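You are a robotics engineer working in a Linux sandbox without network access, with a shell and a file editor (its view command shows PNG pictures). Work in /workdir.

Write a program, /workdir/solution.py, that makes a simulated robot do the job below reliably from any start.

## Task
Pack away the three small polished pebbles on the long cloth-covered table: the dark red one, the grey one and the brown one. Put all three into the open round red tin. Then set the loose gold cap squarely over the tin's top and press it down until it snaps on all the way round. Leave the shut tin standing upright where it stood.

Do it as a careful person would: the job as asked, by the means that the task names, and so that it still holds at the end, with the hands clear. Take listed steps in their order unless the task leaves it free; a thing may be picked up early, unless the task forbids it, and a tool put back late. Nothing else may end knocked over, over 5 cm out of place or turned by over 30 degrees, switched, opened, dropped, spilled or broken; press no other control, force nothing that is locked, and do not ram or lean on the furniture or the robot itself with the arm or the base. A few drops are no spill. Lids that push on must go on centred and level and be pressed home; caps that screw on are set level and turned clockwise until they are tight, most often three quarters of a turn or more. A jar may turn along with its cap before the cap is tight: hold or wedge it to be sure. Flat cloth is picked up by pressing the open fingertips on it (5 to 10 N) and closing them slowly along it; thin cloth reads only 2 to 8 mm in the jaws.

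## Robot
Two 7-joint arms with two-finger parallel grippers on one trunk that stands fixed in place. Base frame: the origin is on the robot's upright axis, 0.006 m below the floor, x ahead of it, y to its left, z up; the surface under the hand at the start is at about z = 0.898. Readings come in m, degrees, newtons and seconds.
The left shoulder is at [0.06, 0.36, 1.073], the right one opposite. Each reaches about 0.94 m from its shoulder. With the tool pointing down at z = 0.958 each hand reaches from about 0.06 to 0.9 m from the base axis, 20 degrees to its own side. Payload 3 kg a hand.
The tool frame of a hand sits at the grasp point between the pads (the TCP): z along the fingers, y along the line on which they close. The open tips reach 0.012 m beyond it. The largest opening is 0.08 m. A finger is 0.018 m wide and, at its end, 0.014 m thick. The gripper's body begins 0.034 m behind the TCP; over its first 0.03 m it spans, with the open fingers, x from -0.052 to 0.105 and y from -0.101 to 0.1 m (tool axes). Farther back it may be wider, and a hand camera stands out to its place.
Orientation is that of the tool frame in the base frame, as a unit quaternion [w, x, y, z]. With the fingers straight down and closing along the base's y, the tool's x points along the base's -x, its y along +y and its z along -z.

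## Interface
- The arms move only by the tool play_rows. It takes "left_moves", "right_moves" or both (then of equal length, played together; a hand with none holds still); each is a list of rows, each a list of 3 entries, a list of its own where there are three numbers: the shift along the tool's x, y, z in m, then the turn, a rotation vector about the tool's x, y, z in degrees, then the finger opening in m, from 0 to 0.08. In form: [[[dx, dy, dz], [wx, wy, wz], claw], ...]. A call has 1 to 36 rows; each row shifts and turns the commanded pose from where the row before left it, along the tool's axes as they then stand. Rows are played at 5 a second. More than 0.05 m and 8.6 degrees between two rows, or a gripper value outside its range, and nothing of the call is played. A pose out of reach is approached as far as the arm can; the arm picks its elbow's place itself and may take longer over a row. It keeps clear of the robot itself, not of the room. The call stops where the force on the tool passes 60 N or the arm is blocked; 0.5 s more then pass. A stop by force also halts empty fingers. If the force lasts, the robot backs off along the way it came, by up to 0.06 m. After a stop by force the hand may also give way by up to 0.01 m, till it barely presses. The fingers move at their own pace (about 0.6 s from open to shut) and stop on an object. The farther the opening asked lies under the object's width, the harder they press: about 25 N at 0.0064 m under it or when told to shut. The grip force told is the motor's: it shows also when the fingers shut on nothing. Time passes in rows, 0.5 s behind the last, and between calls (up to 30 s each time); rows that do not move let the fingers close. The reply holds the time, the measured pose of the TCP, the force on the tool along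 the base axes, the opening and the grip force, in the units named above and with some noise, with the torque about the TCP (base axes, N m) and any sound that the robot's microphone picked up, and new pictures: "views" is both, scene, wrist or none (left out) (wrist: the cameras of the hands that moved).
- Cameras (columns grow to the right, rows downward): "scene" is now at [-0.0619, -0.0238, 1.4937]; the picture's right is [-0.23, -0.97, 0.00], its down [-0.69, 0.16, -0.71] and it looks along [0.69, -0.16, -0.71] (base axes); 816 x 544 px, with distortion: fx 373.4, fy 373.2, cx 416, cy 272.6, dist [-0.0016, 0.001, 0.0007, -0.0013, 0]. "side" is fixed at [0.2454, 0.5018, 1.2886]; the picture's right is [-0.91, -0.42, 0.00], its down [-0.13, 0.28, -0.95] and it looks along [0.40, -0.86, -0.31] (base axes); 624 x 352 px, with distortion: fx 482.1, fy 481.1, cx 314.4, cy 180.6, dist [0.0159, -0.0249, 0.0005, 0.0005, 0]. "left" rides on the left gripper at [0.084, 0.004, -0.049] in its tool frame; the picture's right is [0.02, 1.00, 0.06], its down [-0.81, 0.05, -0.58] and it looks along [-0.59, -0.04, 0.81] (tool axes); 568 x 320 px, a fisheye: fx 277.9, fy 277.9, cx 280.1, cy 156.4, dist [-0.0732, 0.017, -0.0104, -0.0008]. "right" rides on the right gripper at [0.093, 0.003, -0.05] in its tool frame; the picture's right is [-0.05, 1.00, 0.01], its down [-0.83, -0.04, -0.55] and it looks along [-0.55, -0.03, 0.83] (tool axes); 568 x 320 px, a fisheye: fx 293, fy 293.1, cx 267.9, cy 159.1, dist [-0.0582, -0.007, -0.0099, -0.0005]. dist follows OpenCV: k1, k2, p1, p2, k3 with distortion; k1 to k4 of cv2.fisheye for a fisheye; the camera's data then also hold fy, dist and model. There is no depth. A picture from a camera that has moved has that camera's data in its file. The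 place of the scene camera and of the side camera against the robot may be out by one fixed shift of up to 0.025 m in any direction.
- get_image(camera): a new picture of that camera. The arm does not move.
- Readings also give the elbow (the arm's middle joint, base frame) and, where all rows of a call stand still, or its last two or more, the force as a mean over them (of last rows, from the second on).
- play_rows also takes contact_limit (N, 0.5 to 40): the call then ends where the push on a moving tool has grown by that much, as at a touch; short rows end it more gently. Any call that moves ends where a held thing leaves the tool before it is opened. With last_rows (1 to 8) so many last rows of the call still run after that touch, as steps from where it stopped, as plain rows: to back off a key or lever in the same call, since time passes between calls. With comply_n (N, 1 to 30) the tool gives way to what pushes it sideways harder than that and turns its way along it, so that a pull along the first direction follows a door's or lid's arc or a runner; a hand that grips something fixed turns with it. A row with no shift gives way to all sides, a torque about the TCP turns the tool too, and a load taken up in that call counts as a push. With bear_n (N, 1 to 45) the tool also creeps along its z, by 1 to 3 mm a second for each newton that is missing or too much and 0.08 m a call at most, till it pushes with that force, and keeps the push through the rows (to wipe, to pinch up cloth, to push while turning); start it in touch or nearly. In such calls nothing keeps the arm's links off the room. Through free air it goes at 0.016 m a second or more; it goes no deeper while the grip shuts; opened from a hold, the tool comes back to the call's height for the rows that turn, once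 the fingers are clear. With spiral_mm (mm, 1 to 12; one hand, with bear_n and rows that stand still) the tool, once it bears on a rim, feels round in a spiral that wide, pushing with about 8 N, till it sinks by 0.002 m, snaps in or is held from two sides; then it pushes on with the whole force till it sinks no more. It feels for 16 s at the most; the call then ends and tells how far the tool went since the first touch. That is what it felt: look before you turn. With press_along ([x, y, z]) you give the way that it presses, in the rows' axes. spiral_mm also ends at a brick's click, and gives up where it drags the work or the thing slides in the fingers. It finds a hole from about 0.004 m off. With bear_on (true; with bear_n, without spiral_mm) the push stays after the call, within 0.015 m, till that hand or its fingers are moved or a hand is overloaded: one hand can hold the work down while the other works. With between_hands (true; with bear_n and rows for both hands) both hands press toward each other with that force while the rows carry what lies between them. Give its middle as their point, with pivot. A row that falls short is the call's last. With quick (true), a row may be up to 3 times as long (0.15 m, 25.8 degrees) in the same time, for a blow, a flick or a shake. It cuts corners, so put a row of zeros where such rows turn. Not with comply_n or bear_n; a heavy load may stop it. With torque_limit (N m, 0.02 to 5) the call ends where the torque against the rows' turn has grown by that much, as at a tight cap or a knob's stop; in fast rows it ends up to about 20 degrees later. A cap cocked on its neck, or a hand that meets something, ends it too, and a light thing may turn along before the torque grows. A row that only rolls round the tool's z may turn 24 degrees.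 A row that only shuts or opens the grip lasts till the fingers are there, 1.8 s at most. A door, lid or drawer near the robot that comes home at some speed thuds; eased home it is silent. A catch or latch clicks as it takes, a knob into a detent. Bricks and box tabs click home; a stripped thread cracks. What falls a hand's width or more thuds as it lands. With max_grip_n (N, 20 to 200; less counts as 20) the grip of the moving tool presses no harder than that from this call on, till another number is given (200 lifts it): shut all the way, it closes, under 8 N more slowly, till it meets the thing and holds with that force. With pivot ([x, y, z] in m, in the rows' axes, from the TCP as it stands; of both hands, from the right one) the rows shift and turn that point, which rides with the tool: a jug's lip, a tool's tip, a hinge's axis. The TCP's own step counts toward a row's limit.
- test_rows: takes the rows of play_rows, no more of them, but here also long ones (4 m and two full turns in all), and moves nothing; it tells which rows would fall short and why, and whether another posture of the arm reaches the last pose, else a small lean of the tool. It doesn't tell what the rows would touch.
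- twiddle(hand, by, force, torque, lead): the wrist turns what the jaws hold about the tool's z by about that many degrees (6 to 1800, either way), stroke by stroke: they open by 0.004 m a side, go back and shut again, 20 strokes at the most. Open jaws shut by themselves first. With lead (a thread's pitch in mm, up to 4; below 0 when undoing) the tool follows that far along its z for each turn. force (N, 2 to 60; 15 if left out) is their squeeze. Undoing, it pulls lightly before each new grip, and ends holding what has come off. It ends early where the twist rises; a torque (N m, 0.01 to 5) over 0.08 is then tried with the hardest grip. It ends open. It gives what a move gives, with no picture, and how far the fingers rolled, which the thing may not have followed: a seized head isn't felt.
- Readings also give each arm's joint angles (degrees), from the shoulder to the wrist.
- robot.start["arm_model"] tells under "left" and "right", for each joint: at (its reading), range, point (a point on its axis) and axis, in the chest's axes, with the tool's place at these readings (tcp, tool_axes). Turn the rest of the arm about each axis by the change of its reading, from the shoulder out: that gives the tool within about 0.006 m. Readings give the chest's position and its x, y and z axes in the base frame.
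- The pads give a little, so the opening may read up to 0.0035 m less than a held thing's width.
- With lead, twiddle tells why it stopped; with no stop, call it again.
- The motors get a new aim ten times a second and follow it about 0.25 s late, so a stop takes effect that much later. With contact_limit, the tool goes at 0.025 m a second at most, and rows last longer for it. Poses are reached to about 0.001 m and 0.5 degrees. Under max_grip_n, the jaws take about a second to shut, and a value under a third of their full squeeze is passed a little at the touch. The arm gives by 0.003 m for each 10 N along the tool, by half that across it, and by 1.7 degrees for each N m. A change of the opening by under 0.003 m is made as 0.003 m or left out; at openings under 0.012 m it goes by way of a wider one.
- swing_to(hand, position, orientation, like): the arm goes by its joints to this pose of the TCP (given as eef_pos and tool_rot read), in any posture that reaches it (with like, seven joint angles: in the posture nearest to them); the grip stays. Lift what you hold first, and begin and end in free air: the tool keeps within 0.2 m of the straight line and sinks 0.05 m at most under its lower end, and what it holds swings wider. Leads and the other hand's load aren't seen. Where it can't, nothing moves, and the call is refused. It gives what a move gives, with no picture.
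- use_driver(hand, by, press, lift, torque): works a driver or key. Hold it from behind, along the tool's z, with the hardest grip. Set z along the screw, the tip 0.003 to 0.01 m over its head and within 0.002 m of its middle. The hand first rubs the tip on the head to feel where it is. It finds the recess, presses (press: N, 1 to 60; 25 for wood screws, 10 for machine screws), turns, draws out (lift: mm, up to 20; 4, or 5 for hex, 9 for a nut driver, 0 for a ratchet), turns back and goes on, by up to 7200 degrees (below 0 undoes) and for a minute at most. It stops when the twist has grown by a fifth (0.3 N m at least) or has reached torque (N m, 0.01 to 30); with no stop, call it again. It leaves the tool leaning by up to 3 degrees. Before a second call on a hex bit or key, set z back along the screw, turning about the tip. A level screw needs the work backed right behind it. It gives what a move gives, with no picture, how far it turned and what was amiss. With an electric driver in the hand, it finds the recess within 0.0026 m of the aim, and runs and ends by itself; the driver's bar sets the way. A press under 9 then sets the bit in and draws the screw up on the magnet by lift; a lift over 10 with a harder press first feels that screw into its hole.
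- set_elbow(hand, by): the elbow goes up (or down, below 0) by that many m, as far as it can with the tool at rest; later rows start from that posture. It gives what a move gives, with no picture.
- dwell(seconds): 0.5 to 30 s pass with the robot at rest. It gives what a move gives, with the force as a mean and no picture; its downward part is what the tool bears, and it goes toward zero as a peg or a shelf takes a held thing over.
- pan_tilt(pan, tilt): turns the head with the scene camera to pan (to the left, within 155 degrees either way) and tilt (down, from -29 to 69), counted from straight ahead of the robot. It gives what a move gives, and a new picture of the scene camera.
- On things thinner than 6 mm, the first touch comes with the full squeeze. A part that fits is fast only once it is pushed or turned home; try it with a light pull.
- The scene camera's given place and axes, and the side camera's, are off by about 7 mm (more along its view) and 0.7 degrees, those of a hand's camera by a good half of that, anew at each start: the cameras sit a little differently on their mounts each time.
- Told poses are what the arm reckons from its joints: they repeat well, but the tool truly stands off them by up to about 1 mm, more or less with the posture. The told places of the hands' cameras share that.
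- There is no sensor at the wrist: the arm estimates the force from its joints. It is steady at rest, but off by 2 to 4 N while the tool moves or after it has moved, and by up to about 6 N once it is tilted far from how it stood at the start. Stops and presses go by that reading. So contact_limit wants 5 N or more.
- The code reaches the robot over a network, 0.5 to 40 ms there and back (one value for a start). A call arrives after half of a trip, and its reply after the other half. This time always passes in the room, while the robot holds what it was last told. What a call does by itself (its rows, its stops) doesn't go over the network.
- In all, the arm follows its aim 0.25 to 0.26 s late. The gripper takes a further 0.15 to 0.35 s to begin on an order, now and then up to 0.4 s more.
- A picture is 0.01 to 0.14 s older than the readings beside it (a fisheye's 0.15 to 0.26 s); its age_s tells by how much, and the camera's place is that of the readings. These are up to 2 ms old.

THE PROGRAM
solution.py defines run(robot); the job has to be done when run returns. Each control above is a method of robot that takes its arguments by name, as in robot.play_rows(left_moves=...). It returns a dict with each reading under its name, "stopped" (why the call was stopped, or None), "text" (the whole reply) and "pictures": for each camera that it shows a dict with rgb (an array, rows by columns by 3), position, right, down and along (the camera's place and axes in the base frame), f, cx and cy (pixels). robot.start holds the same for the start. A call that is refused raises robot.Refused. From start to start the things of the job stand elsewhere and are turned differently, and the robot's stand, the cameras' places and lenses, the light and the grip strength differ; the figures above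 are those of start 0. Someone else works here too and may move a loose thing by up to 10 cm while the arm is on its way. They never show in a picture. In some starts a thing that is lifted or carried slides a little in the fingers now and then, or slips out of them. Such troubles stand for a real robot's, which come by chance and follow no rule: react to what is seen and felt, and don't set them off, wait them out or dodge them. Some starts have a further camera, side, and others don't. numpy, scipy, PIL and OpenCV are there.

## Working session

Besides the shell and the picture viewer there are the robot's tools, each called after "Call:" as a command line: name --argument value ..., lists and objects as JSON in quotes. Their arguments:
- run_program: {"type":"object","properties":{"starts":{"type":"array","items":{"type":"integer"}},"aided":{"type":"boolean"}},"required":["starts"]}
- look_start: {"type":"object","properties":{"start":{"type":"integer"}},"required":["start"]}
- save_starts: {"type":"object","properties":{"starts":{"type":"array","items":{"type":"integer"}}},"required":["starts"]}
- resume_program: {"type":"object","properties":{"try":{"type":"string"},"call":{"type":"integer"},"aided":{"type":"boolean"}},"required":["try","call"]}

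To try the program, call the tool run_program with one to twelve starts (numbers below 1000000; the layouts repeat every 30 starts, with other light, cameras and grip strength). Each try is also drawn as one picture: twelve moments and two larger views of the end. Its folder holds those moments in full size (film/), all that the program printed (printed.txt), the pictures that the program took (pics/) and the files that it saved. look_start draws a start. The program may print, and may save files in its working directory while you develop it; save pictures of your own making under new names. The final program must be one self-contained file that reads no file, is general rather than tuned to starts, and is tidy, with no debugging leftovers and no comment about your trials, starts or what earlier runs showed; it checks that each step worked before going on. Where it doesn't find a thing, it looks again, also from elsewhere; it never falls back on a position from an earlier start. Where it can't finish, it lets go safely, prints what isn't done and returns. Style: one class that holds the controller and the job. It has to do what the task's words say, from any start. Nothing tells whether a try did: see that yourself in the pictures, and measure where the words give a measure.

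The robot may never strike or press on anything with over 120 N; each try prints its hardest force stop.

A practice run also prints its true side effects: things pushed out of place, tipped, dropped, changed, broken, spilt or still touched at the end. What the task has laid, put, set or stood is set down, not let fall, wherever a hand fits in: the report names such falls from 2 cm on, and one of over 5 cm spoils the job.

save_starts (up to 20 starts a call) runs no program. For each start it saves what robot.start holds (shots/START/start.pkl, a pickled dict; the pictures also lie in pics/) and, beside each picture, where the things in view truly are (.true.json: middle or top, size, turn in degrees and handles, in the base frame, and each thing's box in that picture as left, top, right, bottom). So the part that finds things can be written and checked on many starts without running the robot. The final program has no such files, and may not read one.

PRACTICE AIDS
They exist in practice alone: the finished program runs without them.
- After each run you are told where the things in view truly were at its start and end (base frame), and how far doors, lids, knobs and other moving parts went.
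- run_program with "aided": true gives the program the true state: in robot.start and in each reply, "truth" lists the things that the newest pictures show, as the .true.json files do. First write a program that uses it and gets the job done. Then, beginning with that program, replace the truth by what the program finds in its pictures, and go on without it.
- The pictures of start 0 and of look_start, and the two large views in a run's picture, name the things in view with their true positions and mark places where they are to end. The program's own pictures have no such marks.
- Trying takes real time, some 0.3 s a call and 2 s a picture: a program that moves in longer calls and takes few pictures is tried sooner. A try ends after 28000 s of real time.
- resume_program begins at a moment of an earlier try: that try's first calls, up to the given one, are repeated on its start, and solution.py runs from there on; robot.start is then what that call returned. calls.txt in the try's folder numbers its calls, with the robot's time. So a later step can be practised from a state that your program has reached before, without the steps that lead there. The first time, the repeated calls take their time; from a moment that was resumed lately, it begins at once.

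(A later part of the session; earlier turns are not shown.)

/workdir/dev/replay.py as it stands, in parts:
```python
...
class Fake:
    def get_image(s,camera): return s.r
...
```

Call:
run_program --starts '[65,68,70,73,75,76,66,92]'

```text
start 65: the program ran to its end; ended at 364 s after 206 calls; force stops 0; side effects: none; picture: runs/017_start65/film.png
truly, at the start (base frame, m): garnet pebble middle [0.66, -0.25, 0.879], turned 133.0 degrees; tea tin middle [0.647, -0.031, 0.911], turned 56.0 degrees; quartz pebble middle [0.568, 0.035, 0.878], turned 13.0 degrees; jasper pebble middle [0.693, 0.278, 0.878], turned -148.0 degrees; sewing machine start button middle [0.691, -0.562, 1.027], slid to -0.0 (shut 0.0, open 0.003); sewing machine presser foot lever middle [0.716, -0.531, 0.984], slid to 0.0 (shut 0.0, open 0.013); sewing machine needle bar middle [0.723, -0.565, 0.985], slid to 0.0 (shut 0.0, open 0.018); charging pad plug middle [0.896, -0.447, 0.99], turned -94.0 degrees; lid middle [0.713, -0.154, 0.878], turned -3.0 degrees; tall thread spool middle [0.807, -0.658, 1.394], turned -173.0 degrees; charging pad middle [0.805, -0.303, 0.877], turned -4.0 degrees; letter middle [0.808, 0.228, 0.871], its own corners [[0.741, 0.138, 0.87], [0.856, 0.126, 0.87], [0.875, 0.319, 0.87], [0.76, 0.33, 0.87]], 100% lying open; key ring middle [0.694, 0.513, 0.905], turned -42.0 degrees; book middle [0.716, 0.497, 0.898], turned -77.0 degrees; stiff felt patch middle [0.544, -0.543, 0.872], turned -25.0 degrees; wall switch craft lamp rocker middle [0.944, 0.327, 1.203], turned to 5.0 degrees (shut -5.0, open 5.0)
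truly, at the end (base frame, m): garnet pebble middle [0.63, -0.039, 0.886], turned 74.0 degrees; tea tin middle [0.646, -0.036, 0.911], turned 56.0 degrees; quartz pebble middle [0.651, -0.045, 0.882], turned -156.0 degrees; jasper pebble middle [0.65, -0.026, 0.884], turned 71.0 degrees; stiff felt patch middle [0.544, -0.543, 0.872], turned -25.0 degrees; stiff felt patch middle [0.489, -0.62, 0.872], turned 54.0 degrees; sewing machine presser foot lever middle [0.716, -0.531, 0.984], slid to 0.0 (shut 0.0, open 0.013); key ring middle [0.694, 0.513, 0.905], turned -42.0 degrees
truly, parts that move: sewing machine start button slides from 0 (shut) to 3 (open) mm: -0 at the start, -0 to -0 on the way, -0 at the end; sewing machine presser foot lever slides from 0 (shut) to 13 (open) mm: 0 at the start, 0 to 0 on the way, 0 at the end; sewing machine needle bar slides from 0 (shut) to 18 (open) mm: 0 at the start, 0 to 0 on the way, 0 at the end; wall switch craft lamp rocker turns from -5 (shut) to 5 (open) degrees: 5 at the start, 5 to 5 on the way, 5 at the end; air conditioning thermostat plus button slides from 0 (shut) to 3 (open) mm: -0 at the start, -0 to -0 on the way, -0 at the end; air conditioning thermostat minus button slides from 0 (shut) to 3 (open) mm: -0 at the start, -0 to -0 on the way, -0 at the end
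The three pebbles are in the tin and its cap has snapped on.
cpu 32 s, robot 364 s, 206 calls

start 68: the program ran to its end; ended at 349 s after 200 calls; force stops 0; side effects: none; picture: runs/017_start68/film.png
truly, at the start (base frame, m): garnet pebble middle [0.624, -0.077, 0.901], turned 12.0 degrees; tea tin middle [0.507, 0.113, 0.932], turned -158.0 degrees; quartz pebble middle [0.579, 0.054, 0.9], turned 70.0 degrees; jasper pebble middle [0.745, 0.069, 0.901], turned -117.0 degrees; wall switch craft lamp rocker middle [0.864, 0.41, 1.232], turned to 5.0 degrees (shut -5.0, open 5.0); wall switch living lamp rocker middle [0.863, 0.44, 1.232], turned to 5.0 degrees (shut -5.0, open 5.0); letter middle [0.737, 0.295, 0.892], its own corners [[0.679, 0.195, 0.892], [0.797, 0.196, 0.892], [0.794, 0.394, 0.892], [0.677, 0.393, 0.892]], 100% lying open; floor heating thermostat plus button middle [0.857, 0.486, 1.202], slid to -0.0 (shut 0.0, open 0.003); copper round bell middle [0.825, 0.52, 1.279], turned to -0.0 degrees (shut -14.0, open 14.0); floor heating thermostat minus button middle [0.856, 0.51, 1.202], slid to -0.0 (shut 0.0, open 0.003); floor heating thermostat power button middle [0.855, 0.535, 1.202], slid to -0.0 (shut 0.0, open 0.003); wrapped bundle middle [0.839, 0.336, 0.908], turned -2.0 degrees; lid middle [0.697, -0.087, 0.9], turned 8.0 degrees; book middle [0.597, 0.556, 0.92], turned -87.0 degrees; key ring middle [0.578, 0.577, 0.927], turned -52.0 degrees; air conditioning thermostat plus button middle [0.853, 0.577, 1.192], slid to -0.0 (shut 0.0, open 0.003)
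truly, at the end (base frame, m): garnet pebble middle [0.516, 0.096, 0.905], turned 13.0 degrees; tea tin middle [0.508, 0.111, 0.932], turned -159.0 degrees; quartz pebble middle [0.519, 0.121, 0.906], turned 145.0 degrees; jasper pebble middle [0.496, 0.118, 0.907], turned -121.0 degrees; lid middle [0.508, 0.111, 0.968], turned 7.0 degrees; stiff felt patch middle [0.551, -0.521, 0.894], turned -20.0 degrees; sewing machine start button middle [0.706, -0.521, 1.052], slid to -0.0 (shut 0.0, open 0.003); key ring middle [0.578, 0.577, 0.927], turned -52.0 degrees; book middle [0.597, 0.556, 0.92], turned -87.0 degrees; sewing machine presser foot lever middle [0.728, -0.487, 1.009], slid to 0.0 (shut 0.0, open 0.014); book middle [0.597, 0.582, 0.897], turned -84.0 degrees; sewing machine needle bar middle [0.739, -0.521, 1.01], slid to 0.0 (shut 0.0, open 0.019); book middle [0.608, 0.6, 0.909], turned -80.0 degrees
truly, parts that move: wall switch craft lamp rocker turns from -5 (shut) to 5 (open) degrees: 5 at the start, 5 to 5 on the way, 5 at the end; wall switch living lamp rocker turns from -5 (shut) to 5 (open) degrees: 5 at the start, 5 to 5 on the way, 5 at the end; floor heating thermostat plus button slides from 0 (shut) to 3 (open) mm: -0 at the start, -0 to -0 on the way, -0 at the end; copper round bell turns from -14 (shut) to 14 (open) degrees: -0 at the start, -0 to -0 on the way, -0 at the end; floor heating thermostat minus button slides from 0 (shut) to 3 (open) mm: -0 at the start, -0 to -0 on the way, -0 at the end; floor heating thermostat power button slides from 0 (shut) to 3 (open) mm: -0 at the start, -0 to -0 on the way, -0 at the end; air conditioning thermostat plus button slides from 0 (shut) to 3 (open) mm: -0 at the start, -0 to -0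 on the way, -0 at the end; sewing machine start button slides from 0 (shut) to 3 (open) mm: -0 at the start, -0 to -0 on the way, -0 at the end
The three pebbles are in the tin and its cap has snapped on.
cpu 32 s, robot 349 s, 200 calls

start 70: the program ran to its end; ended at 353 s after 202 calls; force stops 0; side effects: none; picture: runs/017_start70/film.png
truly, at the start (base frame, m): garnet pebble middle [0.618, -0.097, 0.985], turned -70.0 degrees; tea tin middle [0.547, -0.183, 1.02], turned -158.0 degrees; quartz pebble middle [0.486, 0.301, 0.984], turned 118.0 degrees; jasper pebble middle [0.626, 0.132, 0.985], turned -179.0 degrees; letter middle [0.721, 0.326, 0.975], its own corners [[0.665, 0.212, 0.975], [0.795, 0.223, 0.975], [0.776, 0.44, 0.975], [0.647, 0.43, 0.975]], 100% lying open; wall switch craft lamp rocker middle [0.852, 0.463, 1.351], turned to 5.0 degrees (shut -5.0, open 5.0); wall switch living lamp rocker middle [0.848, 0.496, 1.351], turned to 5.0 degrees (shut -5.0, open 5.0); lid middle [0.709, -0.103, 0.984], turned 10.0 degrees; floor heating thermostat plus button middle [0.839, 0.546, 1.318], slid to -0.0 (shut 0.0, open 0.003); wrapped bundle middle [0.827, 0.379, 0.993], turned 2.0 degrees; floor heating thermostat minus button middle [0.835, 0.573, 1.318], slid to -0.0 (shut 0.0, open 0.003); copper round bell middle [0.801, 0.581, 1.402], turned to -0.0 degrees (shut -14.0, open 14.0); key ring middle [0.599, 0.56, 1.012], turned 1.0 degrees; book middle [0.629, 0.565, 1.005], turned -34.0 degrees; floor heating thermostat power button middle [0.832, 0.6, 1.318], slid to -0.0 (shut 0.0, open 0.003)
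truly, at the end (base frame, m): garnet pebble middle [0.548, -0.203, 0.989], turned -6.0 degrees; tea tin middle [0.547, -0.183, 1.02], turned -159.0 degrees; quartz pebble middle [0.536, -0.176, 0.992], turned 88.0 degrees; jasper pebble middle [0.56, -0.178, 0.991], turned 71.0 degrees; lid middle [0.547, -0.183, 1.061], turned 6.0 degrees; key ring middle [0.599, 0.56, 1.012], turned 1.0 degrees; stiff felt patch middle [0.554, -0.569, 0.977], turned 39.0 degrees; book middle [0.629, 0.565, 1.005], turned -34.0 degrees; book middle [0.607, 0.579, 0.981], turned -31.0 degrees; book middle [0.598, 0.602, 0.994], turned -27.0 degrees
truly, parts that move: wall switch craft lamp rocker turns from -5 (shut) to 5 (open) degrees: 5 at the start, 5 to 5 on the way, 5 at the end; wall switch living lamp rocker turns from -5 (shut) to 5 (open) degrees: 5 at the start, 5 to 5 on the way, 5 at the end; floor heating thermostat plus button slides from 0 (shut) to 3 (open) mm: -0 at the start, -0 to -0 on the way, -0 at the end; floor heating thermostat minus button slides from 0 (shut) to 3 (open) mm: -0 at the start, -0 to -0 on the way, -0 at the end; copper round bell turns from -14 (shut) to 14 (open) degrees: -0 at the start, -0 to -0 on the way, -0 at the end; floor heating thermostat power button slides from 0 (shut) to 3 (open) mm: -0 at the start, -0 to -0 on the way, -0 at the end; sewing machine presser foot lever slides from 0 (shut) to 15 (open) mm: 0 at the start, 0 to 0 on the way, 0 at the end; sewing machine start button slides from 0 (shut) to 3 (open) mm: -0 at the start, -0 to -0 on the way, -0 at the end
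The three pebbles are in the tin and its cap has snapped on.
cpu 32 s, robot 353 s, 202 calls

start 73: the program ran to its end; ended at 464 s after 248 calls; force stops 0; side effects: none; picture: runs/017_start73/film.png
truly, at the start (base frame, m): garnet pebble middle [0.673, -0.382, 1.02], turned 126.0 degrees; tea tin middle [0.774, -0.024, 1.053], turned -79.0 degrees; quartz pebble middle [0.628, -0.11, 1.019], turned 29.0 degrees; jasper pebble middle [0.677, -0.016, 1.019], turned 39.0 degrees
truly, at the end (base frame, m): garnet pebble middle [0.785, -0.027, 1.027], turned -150.0 degrees; tea tin middle [0.781, -0.042, 1.053], turned -77.0 degrees; quartz pebble middle [0.765, -0.04, 1.023], turned -113.0 degrees; jasper pebble middle [0.787, -0.052, 1.025], turned -29.0 degrees; key ring middle [0.712, 0.457, 1.049], turned -20.0 degrees
truly, parts that move: sewing machine presser foot lever slides from 0 (shut) to 15 (open) mm: 0 at the start, 0 to 0 on the way, 0 at the end; sewing machine start button slides from 0 (shut) to 3 (open) mm: -0 at the start, -0 to -0 on the way, -0 at the end; sewing machine needle bar slides from 0 (shut) to 21 (open) mm: 0 at the start, 0 to 0 on the way, 0 at the end
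Setback: the cap slipped out of the fingers
The three pebbles are in the tin and its cap has snapped on.
cpu 43 s, robot 464 s, 248 calls

start 75: the program ran to its end; ended at 346 s after 197 calls; force stops 0; side effects: none; picture: runs/017_start75/film.png
truly, at the start (base frame, m): garnet pebble middle [0.812, -0.231, 0.982], turned -123.0 degrees; tea tin middle [0.553, -0.318, 1.016], turned -152.0 degrees; quartz pebble middle [0.724, -0.196, 0.981], turned -175.0 degrees; jasper pebble middle [0.528, -0.124, 0.982], turned 36.0 degrees; sewing machine start button middle [0.633, -0.722, 1.147], slid to -0.0 (shut 0.0, open 0.003); sewing machine presser foot lever middle [0.662, -0.689, 1.1], slid to 0.0 (shut 0.0, open 0.015); stiff felt patch middle [0.367, -0.671, 0.975], turned -47.0 degrees; sewing machine needle bar middle [0.668, -0.728, 1.101], slid to 0.0 (shut 0.0, open 0.02)
truly, at the end (base frame, m): garnet pebble middle [0.568, -0.312, 0.987], turned -105.0 degrees; tea tin middle [0.554, -0.316, 1.016], turned -152.0 degrees; quartz pebble middle [0.544, -0.307, 0.986], turned -126.0 degrees; jasper pebble middle [0.55, -0.33, 0.986], turned -176.0 degrees; lid middle [0.554, -0.316, 1.055], turned -6.0 degrees; stiff felt patch middle [0.367, -0.671, 0.975], turned -47.0 degrees; key ring middle [0.728, 0.395, 1.01], turned 19.0 degrees; book middle [0.715, 0.433, 0.992], turned -9.0 degrees
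truly, parts that move: sewing machine start button slides from 0 (shut) to 3 (open) mm: -0 at the start, -0 to -0 on the way, -0 at the end; sewing machine presser foot lever slides from 0 (shut) to 15 (open) mm: 0 at the start, 0 to 0 on the way, 0 at the end; sewing machine needle bar slides from 0 (shut) to 20 (open) mm: 0 at the start, 0 to 0 on the way, 0 at the end; wall switch living lamp rocker turns from -5 (shut) to 5 (open) degrees: 5 at the start, 5 to 5 on the way, 5 at the end; floor heating thermostat plus button slides from 0 (shut) to 3 (open) mm: -0 at the start, -0 to -0 on the way, -0 at the end
The three pebbles are in the tin and its cap has snapped on.
cpu 32 s, robot 346 s, 197 calls

start 76: the program ran to its end; ended at 377 s after 214 calls; force stops 0; side effects: none; picture: runs/017_start76/film.png
truly, at the start (base frame, m): garnet pebble middle [0.697, -0.198, 0.912], turned -175.0 degrees; tea tin middle [0.601, -0.181, 0.945], turned 28.0 degrees; quartz pebble middle [0.853, 0.001, 0.911], turned 152.0 degrees; jasper pebble middle [0.83, 0.136, 0.912], turned 24.0 degrees; sewing machine start button middle [0.753, -0.551, 1.066], slid to -0.0 (shut 0.0, open 0.003); stiff felt patch middle [0.515, -0.524, 0.905], turned -36.0 degrees; sewing machine presser foot lever middle [0.776, -0.517, 1.022], slid to 0.0 (shut 0.0, open 0.014); letter middle [0.813, 0.277, 0.904], its own corners [[0.751, 0.177, 0.904], [0.871, 0.175, 0.904], [0.875, 0.376, 0.904], [0.755, 0.379, 0.904]], 100% lying open; wall switch craft lamp rocker middle [0.947, 0.389, 1.25], turned to 5.0 degrees (shut -5.0, open 5.0); key ring middle [0.722, 0.474, 0.94], turned 40.0 degrees; wall switch living lamp rocker middle [0.946, 0.42, 1.25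], turned to 5.0 degrees (shut -5.0, open 5.0)
truly, at the end (base frame, m): garnet pebble middle [0.617, -0.199, 0.916], turned -101.0 degrees; tea tin middle [0.603, -0.195, 0.945], turned 30.0 degrees; quartz pebble middle [0.595, -0.207, 0.916], turned 114.0 degrees; jasper pebble middle [0.6, -0.183, 0.917], turned 92.0 degrees; lid middle [0.603, -0.195, 0.982], turned -68.0 degrees; stiff felt patch middle [0.515, -0.524, 0.905], turned -36.0 degrees
truly, parts that move: sewing machine start button slides from 0 (shut) to 3 (open) mm: -0 at the start, -0 to -0 on the way, -0 at the end; sewing machine presser foot lever slides from 0 (shut) to 14 (open) mm: 0 at the start, 0 to 0 on the way, 0 at the end; wall switch craft lamp rocker turns from -5 (shut) to 5 (open) degrees: 5 at the start, 5 to 5 on the way, 5 at the end; wall switch living lamp rocker turns from -5 (shut) to 5 (open) degrees: 5 at the start, 5 to 5 on the way, 5 at the end; floor heating thermostat plus button slides from 0 (shut) to 3 (open) mm: -0 at the start, -0 to -0 on the way, -0 at the end; copper round bell turns from -14 (shut) to 14 (open) degrees: -0 at the start, -0 to -0 on the way, -0 at the end; floor heating thermostat power button slides from 0 (shut) to 3 (open) mm: -0 at the start, -0 to -0 on the way, -0 at the end; sewing machine needle bar slides from 0 (shut) to 19 (open) mm: 0 at the start, 0 to 0 on the way, 0 at the end
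The three pebbles are in the tin and its cap has snapped on.
cpu 31 s, robot 377 s, 214 calls

start 66: the program ran to its end; ended at 453 s after 247 calls; force stops 0; side effects: none; picture: runs/017_start66/film.png
truly, at the start (base frame, m): garnet pebble middle [0.643, 0.066, 0.992], turned -156.0 degrees; tea tin middle [0.588, -0.162, 1.026], turned 134.0 degrees; quartz pebble middle [0.681, 0.205, 0.991], turned -79.0 degrees; jasper pebble middle [0.837, 0.083, 0.992], turned 53.0 degrees; sewing machine start button middle [0.758, -0.597, 1.16], slid to -0.0 (shut 0.0, open 0.003); letter middle [0.814, 0.307, 0.983], its own corners [[0.748, 0.198, 0.983], [0.878, 0.197, 0.983], [0.881, 0.416, 0.983], [0.75, 0.418, 0.983]], 100% lying open; stiff felt patch middle [0.513, -0.554, 0.985], turned -11.0 degrees
truly, at the end (base frame, m): garnet pebble middle [0.57, -0.155, 0.993], turned -148.0 degrees; tea tin middle [0.584, -0.161, 1.026], turned 133.0 degrees; quartz pebble middle [0.588, -0.175, 0.995], turned 11.0 degrees; jasper pebble middle [0.598, -0.154, 0.996], turned -77.0 degrees; lid middle [0.584, -0.161, 1.064], turned 10.0 degrees; stiff felt patch middle [0.513, -0.554, 0.985], turned -11.0 degrees
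truly, parts that move: sewing machine start button slides from 0 (shut) to 3 (open) mm: -0 at the start, -0 to -0 on the way, -0 at the end; wall switch craft lamp rocker turns from -5 (shut) to 5 (open) degrees: 5 at the start, 5 to 5 on the way, 5 at the end; wall switch living lamp rocker turns from -5 (shut) to 5 (open) degrees: 5 at the start, 5 to 5 on the way, 5 at the end; copper round bell turns from -14 (shut) to 14 (open) degrees: -0 at the start, -0 to -0 on the way, -0 at the end; sewing machine presser foot lever slides from 0 (shut) to 15 (open) mm: 0 at the start, 0 to 0 on the way, 0 at the end; sewing machine needle bar slides from 0 (shut) to 21 (open) mm: 0 at the start, 0 to 0 on the way, 0 at the end
Setback: the cap slipped out of the fingers
The three pebbles are in the tin and its cap has snapped on.
cpu 41 s, robot 453 s, 247 calls

start 92: the program ran to its end; ended at 341 s after 196 calls; force stops 0; side effects: none; picture: runs/017_start92/film.png
truly, at the start (base frame, m): garnet pebble middle [0.536, 0.067, 1.002], turned -120.0 degrees; tea tin middle [0.528, -0.013, 1.038], turned 167.0 degrees; quartz pebble middle [0.541, 0.157, 1.001], turned -107.0 degrees; jasper pebble middle [0.762, 0.102, 1.002], turned -178.0 degrees
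truly, at the end (base frame, m): garnet pebble middle [0.546, -0.016, 1.003], turned 44.0 degrees; tea tin middle [0.53, -0.013, 1.038], turned 167.0 degrees; quartz pebble middle [0.512, -0.013, 1.009], turned -91.0 degrees; jasper pebble middle [0.533, 0.001, 1.007], turned -135.0 degrees; lid middle [0.53, -0.013, 1.079], turned 4.0 degrees; key ring middle [0.659, 0.512, 1.031], turned 2.0 degrees; book middle [0.69, 0.515, 1.024], turned -33.0 degrees
truly, parts that move: floor heating thermostat plus button slides from 0 (shut) to 3 (open) mm: -0 at the start, -0 to -0 on the way, -0 at the end; sewing machine presser foot lever slides from 0 (shut) to 15 (open) mm: 0 at the start, 0 to 0 on the way, 0 at the end; sewing machine start button slides from 0 (shut) to 3 (open) mm: -0 at the start, -0 to -0 on the way, -0 at the end; sewing machine needle bar slides from 0 (shut) to 21 (open) mm: 0 at the start, 0 to 0 on the way, 0 at the end
The three pebbles are in the tin and its cap has snapped on.
cpu 31 s, robot 341 s, 196 calls
```

```bash
cd /workdir && cat dev/tr.sh; for s in 73 76; do echo == $s; grep -n "refind <tin\|take_stock\|^<tin\|slip_over\|press_cap\|set_cap\|sight\|refind <cap" runs/017_start$s/trace.txt | cut -c1-230; done
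```

```text
#!/bin/bash
# tr.sh RUN FROM TO [PATTERN]
awk -v a=$2 -v b=$3 '$1+0>=a && $1+0<=b' /workdir/runs/$1/trace.txt | grep -E "${4:-.}" | sed -E 's/  +/ /g; s/\[ /[/g; s/stopped in row [0-9]+ \([a-z]+ hand\)://; s/ up\[0. 0.\]//g; s/fit_round.*->/fit/; s/(refind|plan_grasp|best_pose) .* ->/\1/; s/ w0.0(799|800)//; s/the force on the tool change.?//' | cut -c1-${5:-200}
== 73
38:  35   48.3  = take_stock [view,view,view,view] -> None 
39:<tin [ 0.7735 -0.0241  1.0942] r32.37 h84.5 up[0. 0.] 275/0.00 >
63:  40   74.2  = take_stock [view,view,view,view] -> None 
64:<tin [ 0.7733 -0.0241  1.0949] r32.35 h84.5 up[0. 0.] 277/0.00 >
93:  58  122.5   = refind <tin [ 0.7733 -0.0241  1.0949] r32.35 h84.5 up[0. 0.] 277/0.00 > [view] -> True <tin [ 0.7724 -0.024   1.0942] r32.10 h83.8 up[0. 0.] 44/0.00 > TRUE 
129:  85  165.5   = refind <tin [ 0.7724 -0.024   1.0942] r32.10 h83.8 up[0. 0.] 44/0.00 > [view] -> True <tin [ 0.7721 -0.0216  1.0938] r31.96 h83.5 up[0. 0.] 42/0.00 > TRUE 
163: 110  209.5   = refind <tin [ 0.7721 -0.0216  1.0938] r31.96 h83.5 up[0. 0.] 42/0.00 > [view] -> True <tin [ 0.7716 -0.022   1.094 ] r32.01 h83.6 up[0. 0.] 41/0.00 > TRUE 
206: 146  269.6  = take_stock [view,view,view,view] -> None 
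207:<tin [ 0.7827 -0.0414  1.0952] r32.74 h84.8 up[0. 0.] 208/0.00 >
211: 146  269.6  > set_cap 
220: 150  286.8    = refind <cap [ 0.7193 -0.2383  1.0294] r33.78 h15.9 up[-0.014  0.027] 112/0.00 > [view] -> True <cap [ 0.7195 -0.2377  1.0273] r33.79 h15.9 up[0.    0.007] 52/0.00 > TRUE 
227: 154  293.1    = refind <cap [ 0.7195 -0.2377  1.0273] r33.79 h15.9 up[0.    0.007] 52/0.00 > [view] -> True <cap [ 0.7202 -0.2382  1.0262] r33.78 h15.9 up[-0.004 -0.011] 54/0.00 > TRUE 
240: 161  310.3  ! set_cap RuntimeError('the cap slipped out of the fingers')
276: 190  355.9  = take_stock [view,view,view,view] -> None 
277:<tin [ 0.784  -0.0419  1.0939] r33.15 h83.6 up[0. 0.] 154/0.00 >
281: 190  355.9  > set_cap 
290: 194  372.6    = refind <cap [ 0.5838 -0.1     1.0283] r33.89 h15.9 up[-0.006  0.027] 252/0.00 > [view] -> True <cap [ 0.5834 -0.0994  1.0256] r33.86 h15.9 up[-0.066  0.002] 63/0.00 > TRUE 
297: 198  378.9    = refind <cap [ 0.5834 -0.0994  1.0256] r33.86 h15.9 up[-0.066  0.002] 63/0.00 > [view] -> True <cap [ 0.5838 -0.099   1.0254] r33.84 h15.9 up[-0.014 -0.   ] 53/0.00 > TRUE 
314: 210  401.3   = refind <tin [ 0.784  -0.0419  1.0939] r33.15 h83.6 up[0. 0.] 154/0.00 > [view] -> True <tin [ 0.7814 -0.0421  1.0933] r32.93 h83.0 up[0. 0.] 23/0.00 > TRUE 
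317: 212  402.5   = sight  -> None [-0.0025  0.0007  0.0029  0.3502  0.0051 -0.9366] TRUE 
318: 212  402.5   > slip_over [  0.7823  -0.0411   1.1129 199.4595 -20.5018]
336: 221  421.3   < slip_over  -> True 
339: 223  424.3  > press_cap 
346: 227  427.5   = refind <cap [ 0.7806 -0.0424  1.0985] r33.84 h15.9 up[0. 0.] 53/0.00 > [view] -> True <cap [ 0.7802 -0.0422  1.0987] r33.82 h15.9 up[0.002 0.007] 55/0.00 > TRUE 
364: 243  451.6  < press_cap  -> True 
369: 246  454.3  = refind <cap [ 0.7802 -0.0422  1.0987] r33.82 h15.9 up[0.002 0.007] 55/0.00 > [view] -> True <cap [ 0.7798 -0.0425  1.0977] r33.78 h15.9 up[-0.001  0.011] 55/0.00 > TRUE 
== 76
37:  35   47.8  = take_stock [view,view,view,view] -> None 
38:<tin [ 0.6012 -0.1806  0.9851] r31.50 h83.7 up[0. 0.] 418/0.00 >
61:  40   72.2  = take_stock [view,view,view,view] -> None 
62:<tin [ 0.6012 -0.1805  0.9874] r31.49 h83.4 up[0. 0.] 415/0.00 >
95:  61  116.8   = refind <tin [ 0.6012 -0.1805  0.9874] r31.49 h83.4 up[0. 0.] 415/0.00 > [view] -> True <tin [ 0.6004 -0.1815  0.9869] r31.31 h82.9 up[0. 0.] 67/0.00 > TRUE 
132:  89  162.7   = refind <tin [ 0.6004 -0.1815  0.9869] r31.31 h82.9 up[0. 0.] 67/0.00 > [view] -> True <tin [ 0.6002 -0.1818  0.9868] r31.29 h82.9 up[0. 0.] 71/0.00 > TRUE 
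168: 115  212.2   = refind <tin [ 0.6002 -0.1818  0.9868] r31.29 h82.9 up[0. 0.] 71/0.00 > [view] -> True <tin [ 0.6011 -0.1814  0.9867] r31.24 h82.7 up[0. 0.] 68/0.00 > TRUE 
210: 151  273.7  = take_stock [view,view,view,view] -> None 
211:<tin [ 0.5998 -0.193   0.9877] r31.63 h83.7 up[0. 0.] 433/0.00 >
215: 151  273.7  > set_cap 
222: 154  285.3    = refind <cap [ 0.7382 -0.1213  0.9215] r32.97 h15.8 up[-0.023  0.016] 230/0.00 > [view] -> True <cap [ 0.7389 -0.122   0.9224] r33.01 h15.8 up[0.007 0.015] 60/0.00 > TRUE 
228: 158  291.7    = refind <cap [ 0.7389 -0.122   0.9224] r33.01 h15.8 up[0.007 0.015] 60/0.00 > [view] -> True <cap [ 0.7386 -0.122   0.9211] r33.01 h15.8 up[-0.002  0.006] 65/0.00 > TRUE 
241: 166  305.4   = refind <tin [ 0.5998 -0.193   0.9877] r31.63 h83.7 up[0. 0.] 433/0.00 > [view] -> True <tin [ 0.5993 -0.1923  0.9869] r31.40 h83.1 up[0. 0.] 40/0.00 > TRUE 
244: 168  306.6   = sight  -> None [-0.0007  0.0008 -0.0005  0.0071  0.001  -1.    ] TRUE 
245: 168  306.6   > slip_over [  0.6003  -0.1927   1.0022 107.798   -0.4097]
259: 175  319.6   < slip_over  -> False 
264: 178  324.0   = refind <tin [ 0.5993 -0.1923  0.9869] r31.40 h83.1 up[0. 0.] 40/0.00 > [view] -> True <tin [ 0.6019 -0.1947  0.9869] r31.37 h83.0 up[0. 0.] 40/0.00 > TRUE 
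267: 180  325.2   = sight  -> None [-0.0024  0.0005  0.0022 -0.0371 -0.0114 -0.9992] TRUE 
268: 180  325.2   > slip_over [ 0.6002 -0.1966  1.0048 34.9023  2.1261]
288: 191  345.3   < slip_over  -> True 
291: 193  348.7  > press_cap 
298: 197  351.9   = refind <cap [ 0.6031 -0.1947  0.993 ] r33.01 h15.8 up[0. 0.] 65/0.00 > [view] -> True <cap [ 0.6023 -0.1949  0.9926] r32.99 h15.8 up[-0.002 -0.002] 69/0.00 > TRUE 
313: 210  371.5  < press_cap  -> True 
318: 213  374.1  = refind <cap [ 0.6023 -0.1949  0.9926] r32.99 h15.8 up[-0.002 -0.002] 69/0.00 > [view] -> True <cap [ 0.6021 -0.1943  0.9918] r32.96 h15.8 up[-0.001  0.003] 69/0.00 > TRUE 
```

View /workdir/runs/017_start73/film.png

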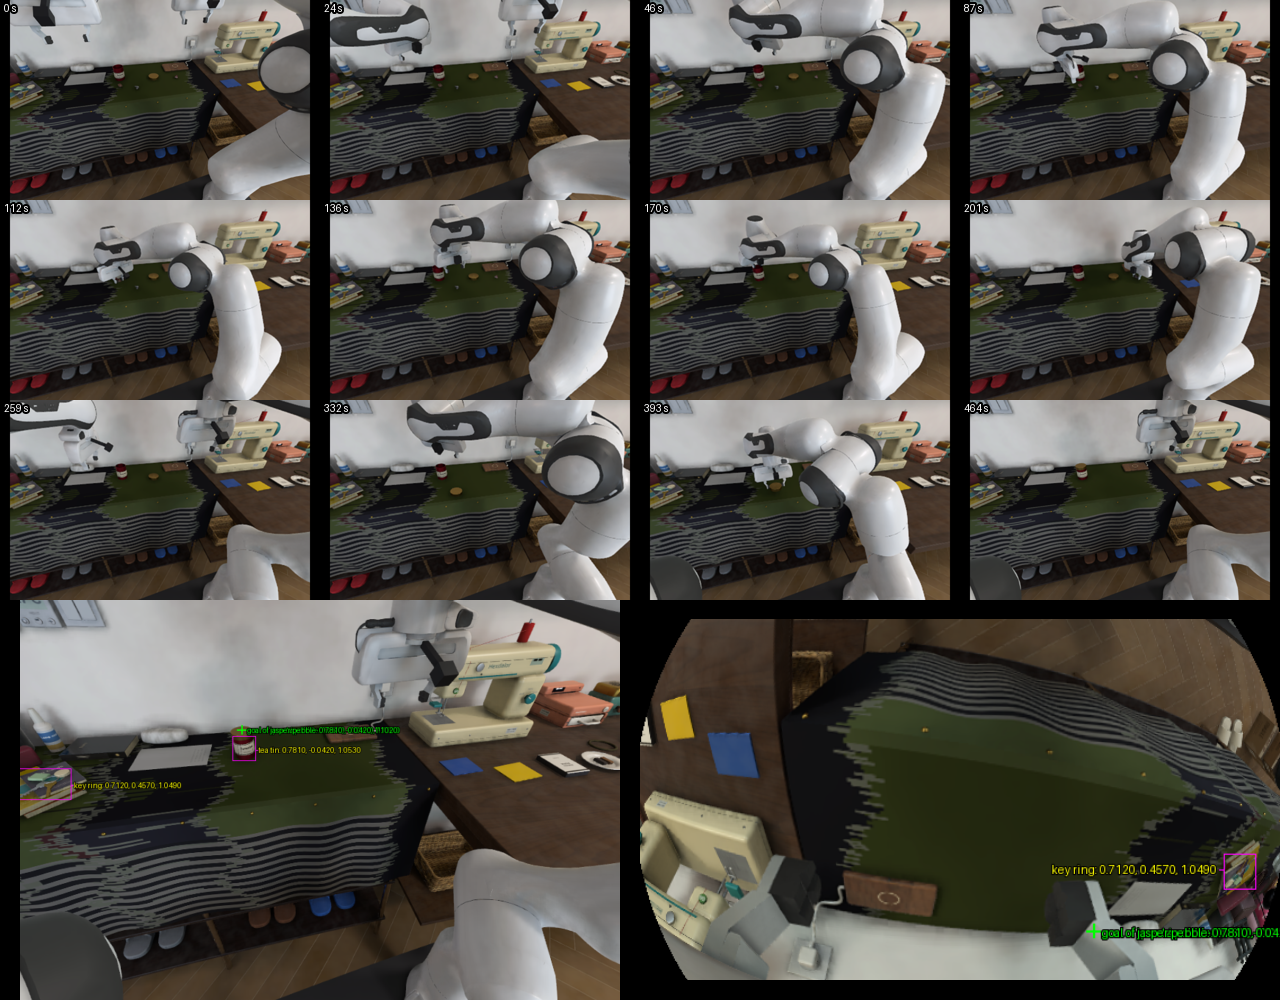

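```bash
cd /workdir && dev/tr.sh 017_start73 108 124 . 230; echo; dev/tr.sh 017_start76 113 128 . 230; sed -n 110,122p runs/017_start73/calls.txt | cut -c1-200
```

```text
 108 206.0 = move [0.6731 -0.384 1.1439 119.0748 -0.0581] 0.02 -> True at [0.6724 -0.3841 1.1433] F[-0.8 -0.3 -0.8] w0.0228 
 108 206.0 < take -> True 
 108 206.0 = best_pose [right,[0.7721 -0.0216 1.1102 201.1571 -20. ]] 
 108 206.0 > travel [0.7721 -0.0216 1.1102 201.1571 -20. ]
 110 209.5 = fit <tin [0.7716 -0.022 1.094 ] r32.01 h83.6 41/0.00 > 
 110 209.5 = refind True <tin [0.7716 -0.022 1.094 ] r32.01 h83.6 41/0.00 > TRUE 
 110 209.5 > travel [0.7705 -0.0224 1.1102 201.1571 -20. ]
 112 213.0 = move [0.7705 -0.0224 1.1102 201.1571 -20. ] 0.005 -> True at [0.7707 -0.0225 1.109 ] F[0. 0.9 2. ] w0.0228 
 112 213.0 = creep [0.7705 -0.0224 1.1102 201.1571 -20. ] -> True at [0.7707 -0.0225 1.109 ] F[0. 0.9 2. ] w0.0228 
 113 213.0 = fit <tin [0.7714 -0.0216 1.0948] r32.19 h84.1 42/0.00 > 
 114 214.2 = grip 0.0308 -> None at [0.7707 -0.0225 1.1097] F[-1. -2. 1.9] w0.0310 
 116 218.0 = grip 0 -> None at [0.7705 -0.0224 1.1098] F[-1.3 -1.4 0.8] w0.0000 
 117 219.3 = move [0.7705 -0.0224 1.144 201.1571 -20. ] 0.02 -> True at [0.7704 -0.0224 1.1432] F[-0.7 -1.2 -0.7] w0.0000 
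 117 219.3 < advance -> False 
 117 219.3 > advance 1
 117 219.3 > survey 0.03
 117 219.3 > park 
 118 221.8 = move [0.52 -0.2 1.2304 201.1571 -20. ] 0.04 -> True at [0.5195 -0.2 1.2299] F[-1. -0.2 0.7] w0.0000 
 119 228.6 = move [0.38,-0.34,1.310392592377521,0] 0.04 -> True at [0.38 -0.3385 1.3102] F[-0.1 -1.7 0.1] w0.0000 
 119 228.6 > park 
 120 230.1 = grip 0.08 -> None at [0.38 -0.3385 1.3102] F[0. -1.7 -0.1] 
 121 231.6 = move [0.43 -0.24 1.3104 0. -12. ] 0.04 -> True at [0.4297 -0.2391 1.3099] F[0.9 -1.5 -1.3] 
 123 233.7 = move [0.57 -0.18 1.2604 0. -15. ] 0.04 -> True at [0.5701 -0.1795 1.2604] F[0. -1.9 -0.4] 

 113 208.4 = move [0.8315 0.1353 1.0368 -130.8981 -30.2007] 0.02 -> True at [0.8317 0.1354 1.0362] F[-0.2 2.2 -1.2] w0.0242 
 113 208.4 < take -> True 
 113 208.4 = best_pose [left,[0.6002 -0.1818 1.0016 -202.5968 -5. ]] 
 113 208.4 > travel [0.6002 -0.1818 1.0016 -202.5968 -5. ]
 115 212.2 = fit <tin [0.6011 -0.1814 0.9867] r31.24 h82.7 68/0.00 > 
 115 212.2 = refind True <tin [0.6011 -0.1814 0.9867] r31.24 h82.7 68/0.00 > TRUE 
 115 212.2 > travel [0.6032 -0.1823 1.0016 -202.5968 -5. ]
 117 215.8 = move [0.6032 -0.1823 1.0016 -202.5968 -5. ] 0.005 -> True at [0.6034 -0.1822 1.0006] F[-0.1 2.8 -0.7] w0.0242 
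 117 215.8 = creep [0.6032 -0.1823 1.0016 -202.5968 -5. ] -> True at [0.6034 -0.1822 1.0006] F[-0.1 2.8 -0.7] w0.0242 
 118 215.8 = fit <tin [0.6004 -0.1815 0.987 ] r31.30 h82.9 31/0.00 > 
 119 217.2 = grip 0.0322 -> None at [0.6031 -0.1824 0.9999] F[0. 2.7 0. ] w0.0321 
 121 221.2 = grip 0 -> None at [0.6032 -0.1822 1. ] F[-0.3 2.4 -1.1] w0.0000 
 122 222.5 = move [0.6032 -0.1823 1.0367 -202.5968 -5. ] 0.02 -> True at [0.6027 -0.182 1.035 ] F[0.3 1.3 0. ] w0.0000 
 122 222.5 < advance -> False 
 122 222.5 > advance 1
 122 222.5 > survey 0.03
 122 222.5 > park 
 123 225.6 = move [0.52 0.2 1.124 -202.5968 -5. ] 0.04 -> True at [0.5198 0.2001 1.1232] F[-0.1 1.9 -1. ] w0.0000 
 124 232.3 = move [0.38,0.34,1.2039693458321297,0] 0.04 -> True at [0.3791 0.3406 1.2027] F[0.4 0.9 0. ] w0.0000 
 124 232.3 > park 
 125 234.0 = grip 0.08 -> None at [0.3796 0.3405 1.2028] F[-1.3 1.1 1. ] w0.0794 
 126 235.6 = move [0.43 0.24 1.204 0. -12. ] 0.04 -> True at [0.4296 0.2401 1.2026] F[-1.3 3.2 -0.7] w0.0794 
 128 237.5 = move [0.57 0.18 1.154 0. -15. ] 0.04 -> True at [0.5694 0.1809 1.1534] F[-0.9 2.3 0.6] w0.0794 
110 209.6 s get_image
111 210.7 s play_rows
112 213.0 s play_rows
113 213.0 s get_image
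114 214.2 s play_rows
115 215.3 s play_rows
116 218.0 s play_rows
117 219.3 s play_rows
118 221.8 s play_rows
119 228.6 s play_rows
120 230.1 s play_rows
121 231.6 s play_rows
122 231.6 s get_image
```

```bash
cd /workdir && cat > solution.py <<'EOF'
import numpy as np
def run(robot):
    s = robot.start
    hand = 'right' if s['right_grip_width'] < 0.05 else 'left'
    def show(r):
        out = []
        for t in r.get('truth') or []:
            if t['name'] in ('tea tin', 'garnet pebble', 'jasper pebble', 'quartz pebble'):
                out.append('%s %s %s' % (t['name'][:4], t['centre'], t.get('foot_top_z')))
        print(r['t'], r.get('heard'), sorted(set(out)))
    r = robot.get_image(camera=hand); show(r)
    print([t for t in r['truth'] if t['name'] in ('tea tin', 'garnet pebble')])
    w = s[hand + '_grip_width'] + 0.008
    for i in range(5):
        show(robot.play_rows(**{hand + '_moves': [[[0, 0, 0], [0, 0, 0], w]]}, views='wrist'))
    for i in range(2):
        show(robot.play_rows(**{hand + '_moves': [[[0, 0, 0], [0, 0, 0], 0]]}, views='wrist'))
    for i in range(3):
        show(robot.play_rows(**{hand + '_moves': [[[0, 0, -0.012], [0, 0, 0], 0]]}, views='wrist'))
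    for i in range(3):
        robot.dwell(seconds=5); show(robot.get_image(camera=hand))
EOF
```

```text
(no output)
```

Call:
resume_program --try "017_start73" --call 113 --aided true

```text
start 73: the program crashed; ended at 213 s after 1 calls; force stops 0; side effects: stone garnet is still touched; picture: runs/018_start73/film.png
truly, at the start (base frame, m): garnet pebble middle [0.673, -0.382, 1.02], turned 126.0 degrees; tea tin middle [0.774, -0.024, 1.053], turned -79.0 degrees; quartz pebble middle [0.628, -0.11, 1.019], turned 29.0 degrees; jasper pebble middle [0.677, -0.016, 1.019], turned 39.0 degrees
truly, at the end (base frame, m): garnet pebble middle [0.77, -0.024, 1.106], turned -151.0 degrees; tea tin middle [0.773, -0.021, 1.053], turned -79.0 degrees; quartz pebble middle [0.758, -0.018, 1.023], turned -120.0 degrees; jasper pebble middle [0.779, -0.031, 1.025], turned -39.0 degrees; letter middle [0.835, 0.183, 1.011], its own corners [[0.755, 0.08, 1.01], [0.887, 0.064, 1.01], [0.914, 0.286, 1.01], [0.782, 0.302, 1.01]], 100% lying open; lid middle [0.72, -0.238, 1.018], turned -10.0 degrees; wrapped bundle middle [0.956, 0.213, 1.031], turned -10.0 degrees; charging pad middle [0.817, -0.431, 1.018], turned -5.0 degrees; key ring middle [0.712, 0.457, 1.049], turned -20.0 degrees
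truly, parts that move: copper round bell turns from -14 (shut) to 14 (open) degrees: -0 at the start, -0 to -0 on the way, -0 at the end; sewing machine presser foot lever slides from 0 (shut) to 15 (open) mm: 0 at the start, 0 to 0 on the way, 0 at the end; sewing machine start button slides from 0 (shut) to 3 (open) mm: -0 at the start, -0 to -0 on the way, -0 at the end; sewing machine needle bar slides from 0 (shut) to 21 (open) mm: 0 at the start, 0 to 0 on the way, 0 at the end
Traceback (most recent call last):
  File "solution.py", line 11, in run
    r = robot.get_image(camera=hand); show(r)
                                      ~~~~^^^
  File "solution.py", line 10, in show
    print(r['t'], r.get('heard'), sorted(set(out)))
          ~^^^^^
KeyError: 't'
```

```bash
cd /workdir && sed -i "s/print(r\['t'\]/print(r.get('t')/" solution.py
```

```text
(no output)
```

Call:
resume_program --try "017_start73" --call 113 --aided true

```text
start 73: the program ran to its end; ended at 239 s after 17 calls; force stops 0; side effects: none; picture: runs/019_start73/film.png
truly, at the start (base frame, m): garnet pebble middle [0.673, -0.382, 1.02], turned 126.0 degrees; tea tin middle [0.774, -0.024, 1.053], turned -79.0 degrees; quartz pebble middle [0.628, -0.11, 1.019], turned 29.0 degrees; jasper pebble middle [0.677, -0.016, 1.019], turned 39.0 degrees
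truly, at the end (base frame, m): garnet pebble middle [0.788, -0.025, 1.027], turned -150.0 degrees; tea tin middle [0.783, -0.041, 1.053], turned -76.0 degrees; quartz pebble middle [0.768, -0.039, 1.023], turned -112.0 degrees; jasper pebble middle [0.79, -0.05, 1.025], turned -23.0 degrees; lid middle [0.72, -0.238, 1.018], turned -10.0 degrees; letter middle [0.835, 0.183, 1.011], its own corners [[0.755, 0.08, 1.01], [0.887, 0.064, 1.01], [0.914, 0.286, 1.01], [0.782, 0.302, 1.01]], 100% lying open; wrapped bundle middle [0.956, 0.213, 1.031], turned -10.0 degrees; charging pad middle [0.817, -0.431, 1.018], turned -5.0 degrees; key ring middle [0.712, 0.457, 1.049], turned -20.0 degrees
['garn [0.781, -0.009, 1.027] [1.009, 1.045]', 'jasp [0.781, -0.033, 1.025] [1.009, 1.041]', 'quar [0.76, -0.022, 1.024] [1.009, 1.038]', 'tea  [0.775, -0.023, 1.053] [1.01, 1.095]']
214.7 None ['garn [0.781, -0.009, 1.027] [1.009, 1.045]', 'jasp [0.781, -0.033, 1.025] [1.009, 1.041]', 'quar [0.76, -0.022, 1.024] [1.009, 1.038]', 'tea  [0.775, -0.023, 1.053] [1.01, 1.095]']
215.4 None ['garn [0.781, -0.009, 1.027] [1.009, 1.045]', 'jasp [0.781, -0.033, 1.025] [1.009, 1.041]', 'quar [0.76, -0.022, 1.024] [1.009, 1.038]', 'tea  [0.775, -0.023, 1.053] [1.01, 1.096]']
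216.2 None ['garn [0.781, -0.009, 1.027] [1.009, 1.045]', 'jasp [0.781, -0.033, 1.025] [1.009, 1.041]', 'quar [0.76, -0.022, 1.024] [1.009, 1.038]', 'tea  [0.775, -0.023, 1.053] [1.01, 1.096]']
216.9 None ['garn [0.781, -0.009, 1.027] [1.009, 1.045]', 'jasp [0.781, -0.033, 1.025] [1.009, 1.041]', 'quar [0.76, -0.022, 1.024] [1.009, 1.038]', 'tea  [0.775, -0.023, 1.053] [1.01, 1.095]']
219.4 None ['garn [0.788, -0.025, 1.027] [1.009, 1.045]', 'jasp [0.79, -0.05, 1.025] [1.009, 1.041]', 'quar [0.768, -0.039, 1.023] [1.008, 1.038]', 'tea  [0.783, -0.041, 1.053] [1.01, 1.095]']
220.1 None ['garn [0.788, -0.025, 1.027] [1.009, 1.045]', 'jasp [0.79, -0.05, 1.025] [1.009, 1.041]', 'quar [0.768, -0.039, 1.023] [1.008, 1.038]', 'tea  [0.783, -0.041, 1.053] [1.01, 1.095]']
220.8 None ['garn [0.788, -0.025, 1.027] [1.009, 1.045]', 'jasp [0.79, -0.05, 1.025] [1.009, 1.041]', 'quar [0.768, -0.039, 1.023] [1.008, 1.038]', 'tea  [0.783, -0.041, 1.053] [1.01, 1.095]']
221.7 None ['garn [0.788, -0.025, 1.027] [1.009, 1.045]', 'jasp [0.79, -0.05, 1.025] [1.009, 1.041]', 'quar [0.768, -0.039, 1.023] [1.008, 1.038]', 'tea  [0.783, -0.041, 1.053] [1.01, 1.095]']
222.4 None ['garn [0.788, -0.025, 1.027] [1.009, 1.045]', 'jasp [0.79, -0.05, 1.025] [1.009, 1.041]', 'quar [0.768, -0.039, 1.023] [1.008, 1.038]', 'tea  [0.783, -0.041, 1.053] [1.01, 1.095]']
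None None ['garn [0.788, -0.025, 1.027] [1.009, 1.045]', 'jasp [0.79, -0.05, 1.025] [1.009, 1.041]', 'quar [0.768, -0.039, 1.023] [1.008, 1.038]', 'tea  [0.783, -0.041, 1.053] [1.01, 1.095]']
None None ['garn [0.788, -0.025, 1.027] [1.009, 1.045]', 'jasp [0.79, -0.05, 1.025] [1.009, 1.041]', 'quar [0.768, -0.039, 1.023] [1.008, 1.038]', 'tea  [0.783, -0.041, 1.053] [1.01, 1.095]']
None None ['garn [0.788, -0.025, 1.027] [1.009, 1.045]', 'jasp [0.79, -0.05, 1.025] [1.009, 1.041]', 'quar [0.768, -0.039, 1.023] [1.008, 1.038]', 'tea  [0.783, -0.041, 1.053] [1.01, 1.095]']
```

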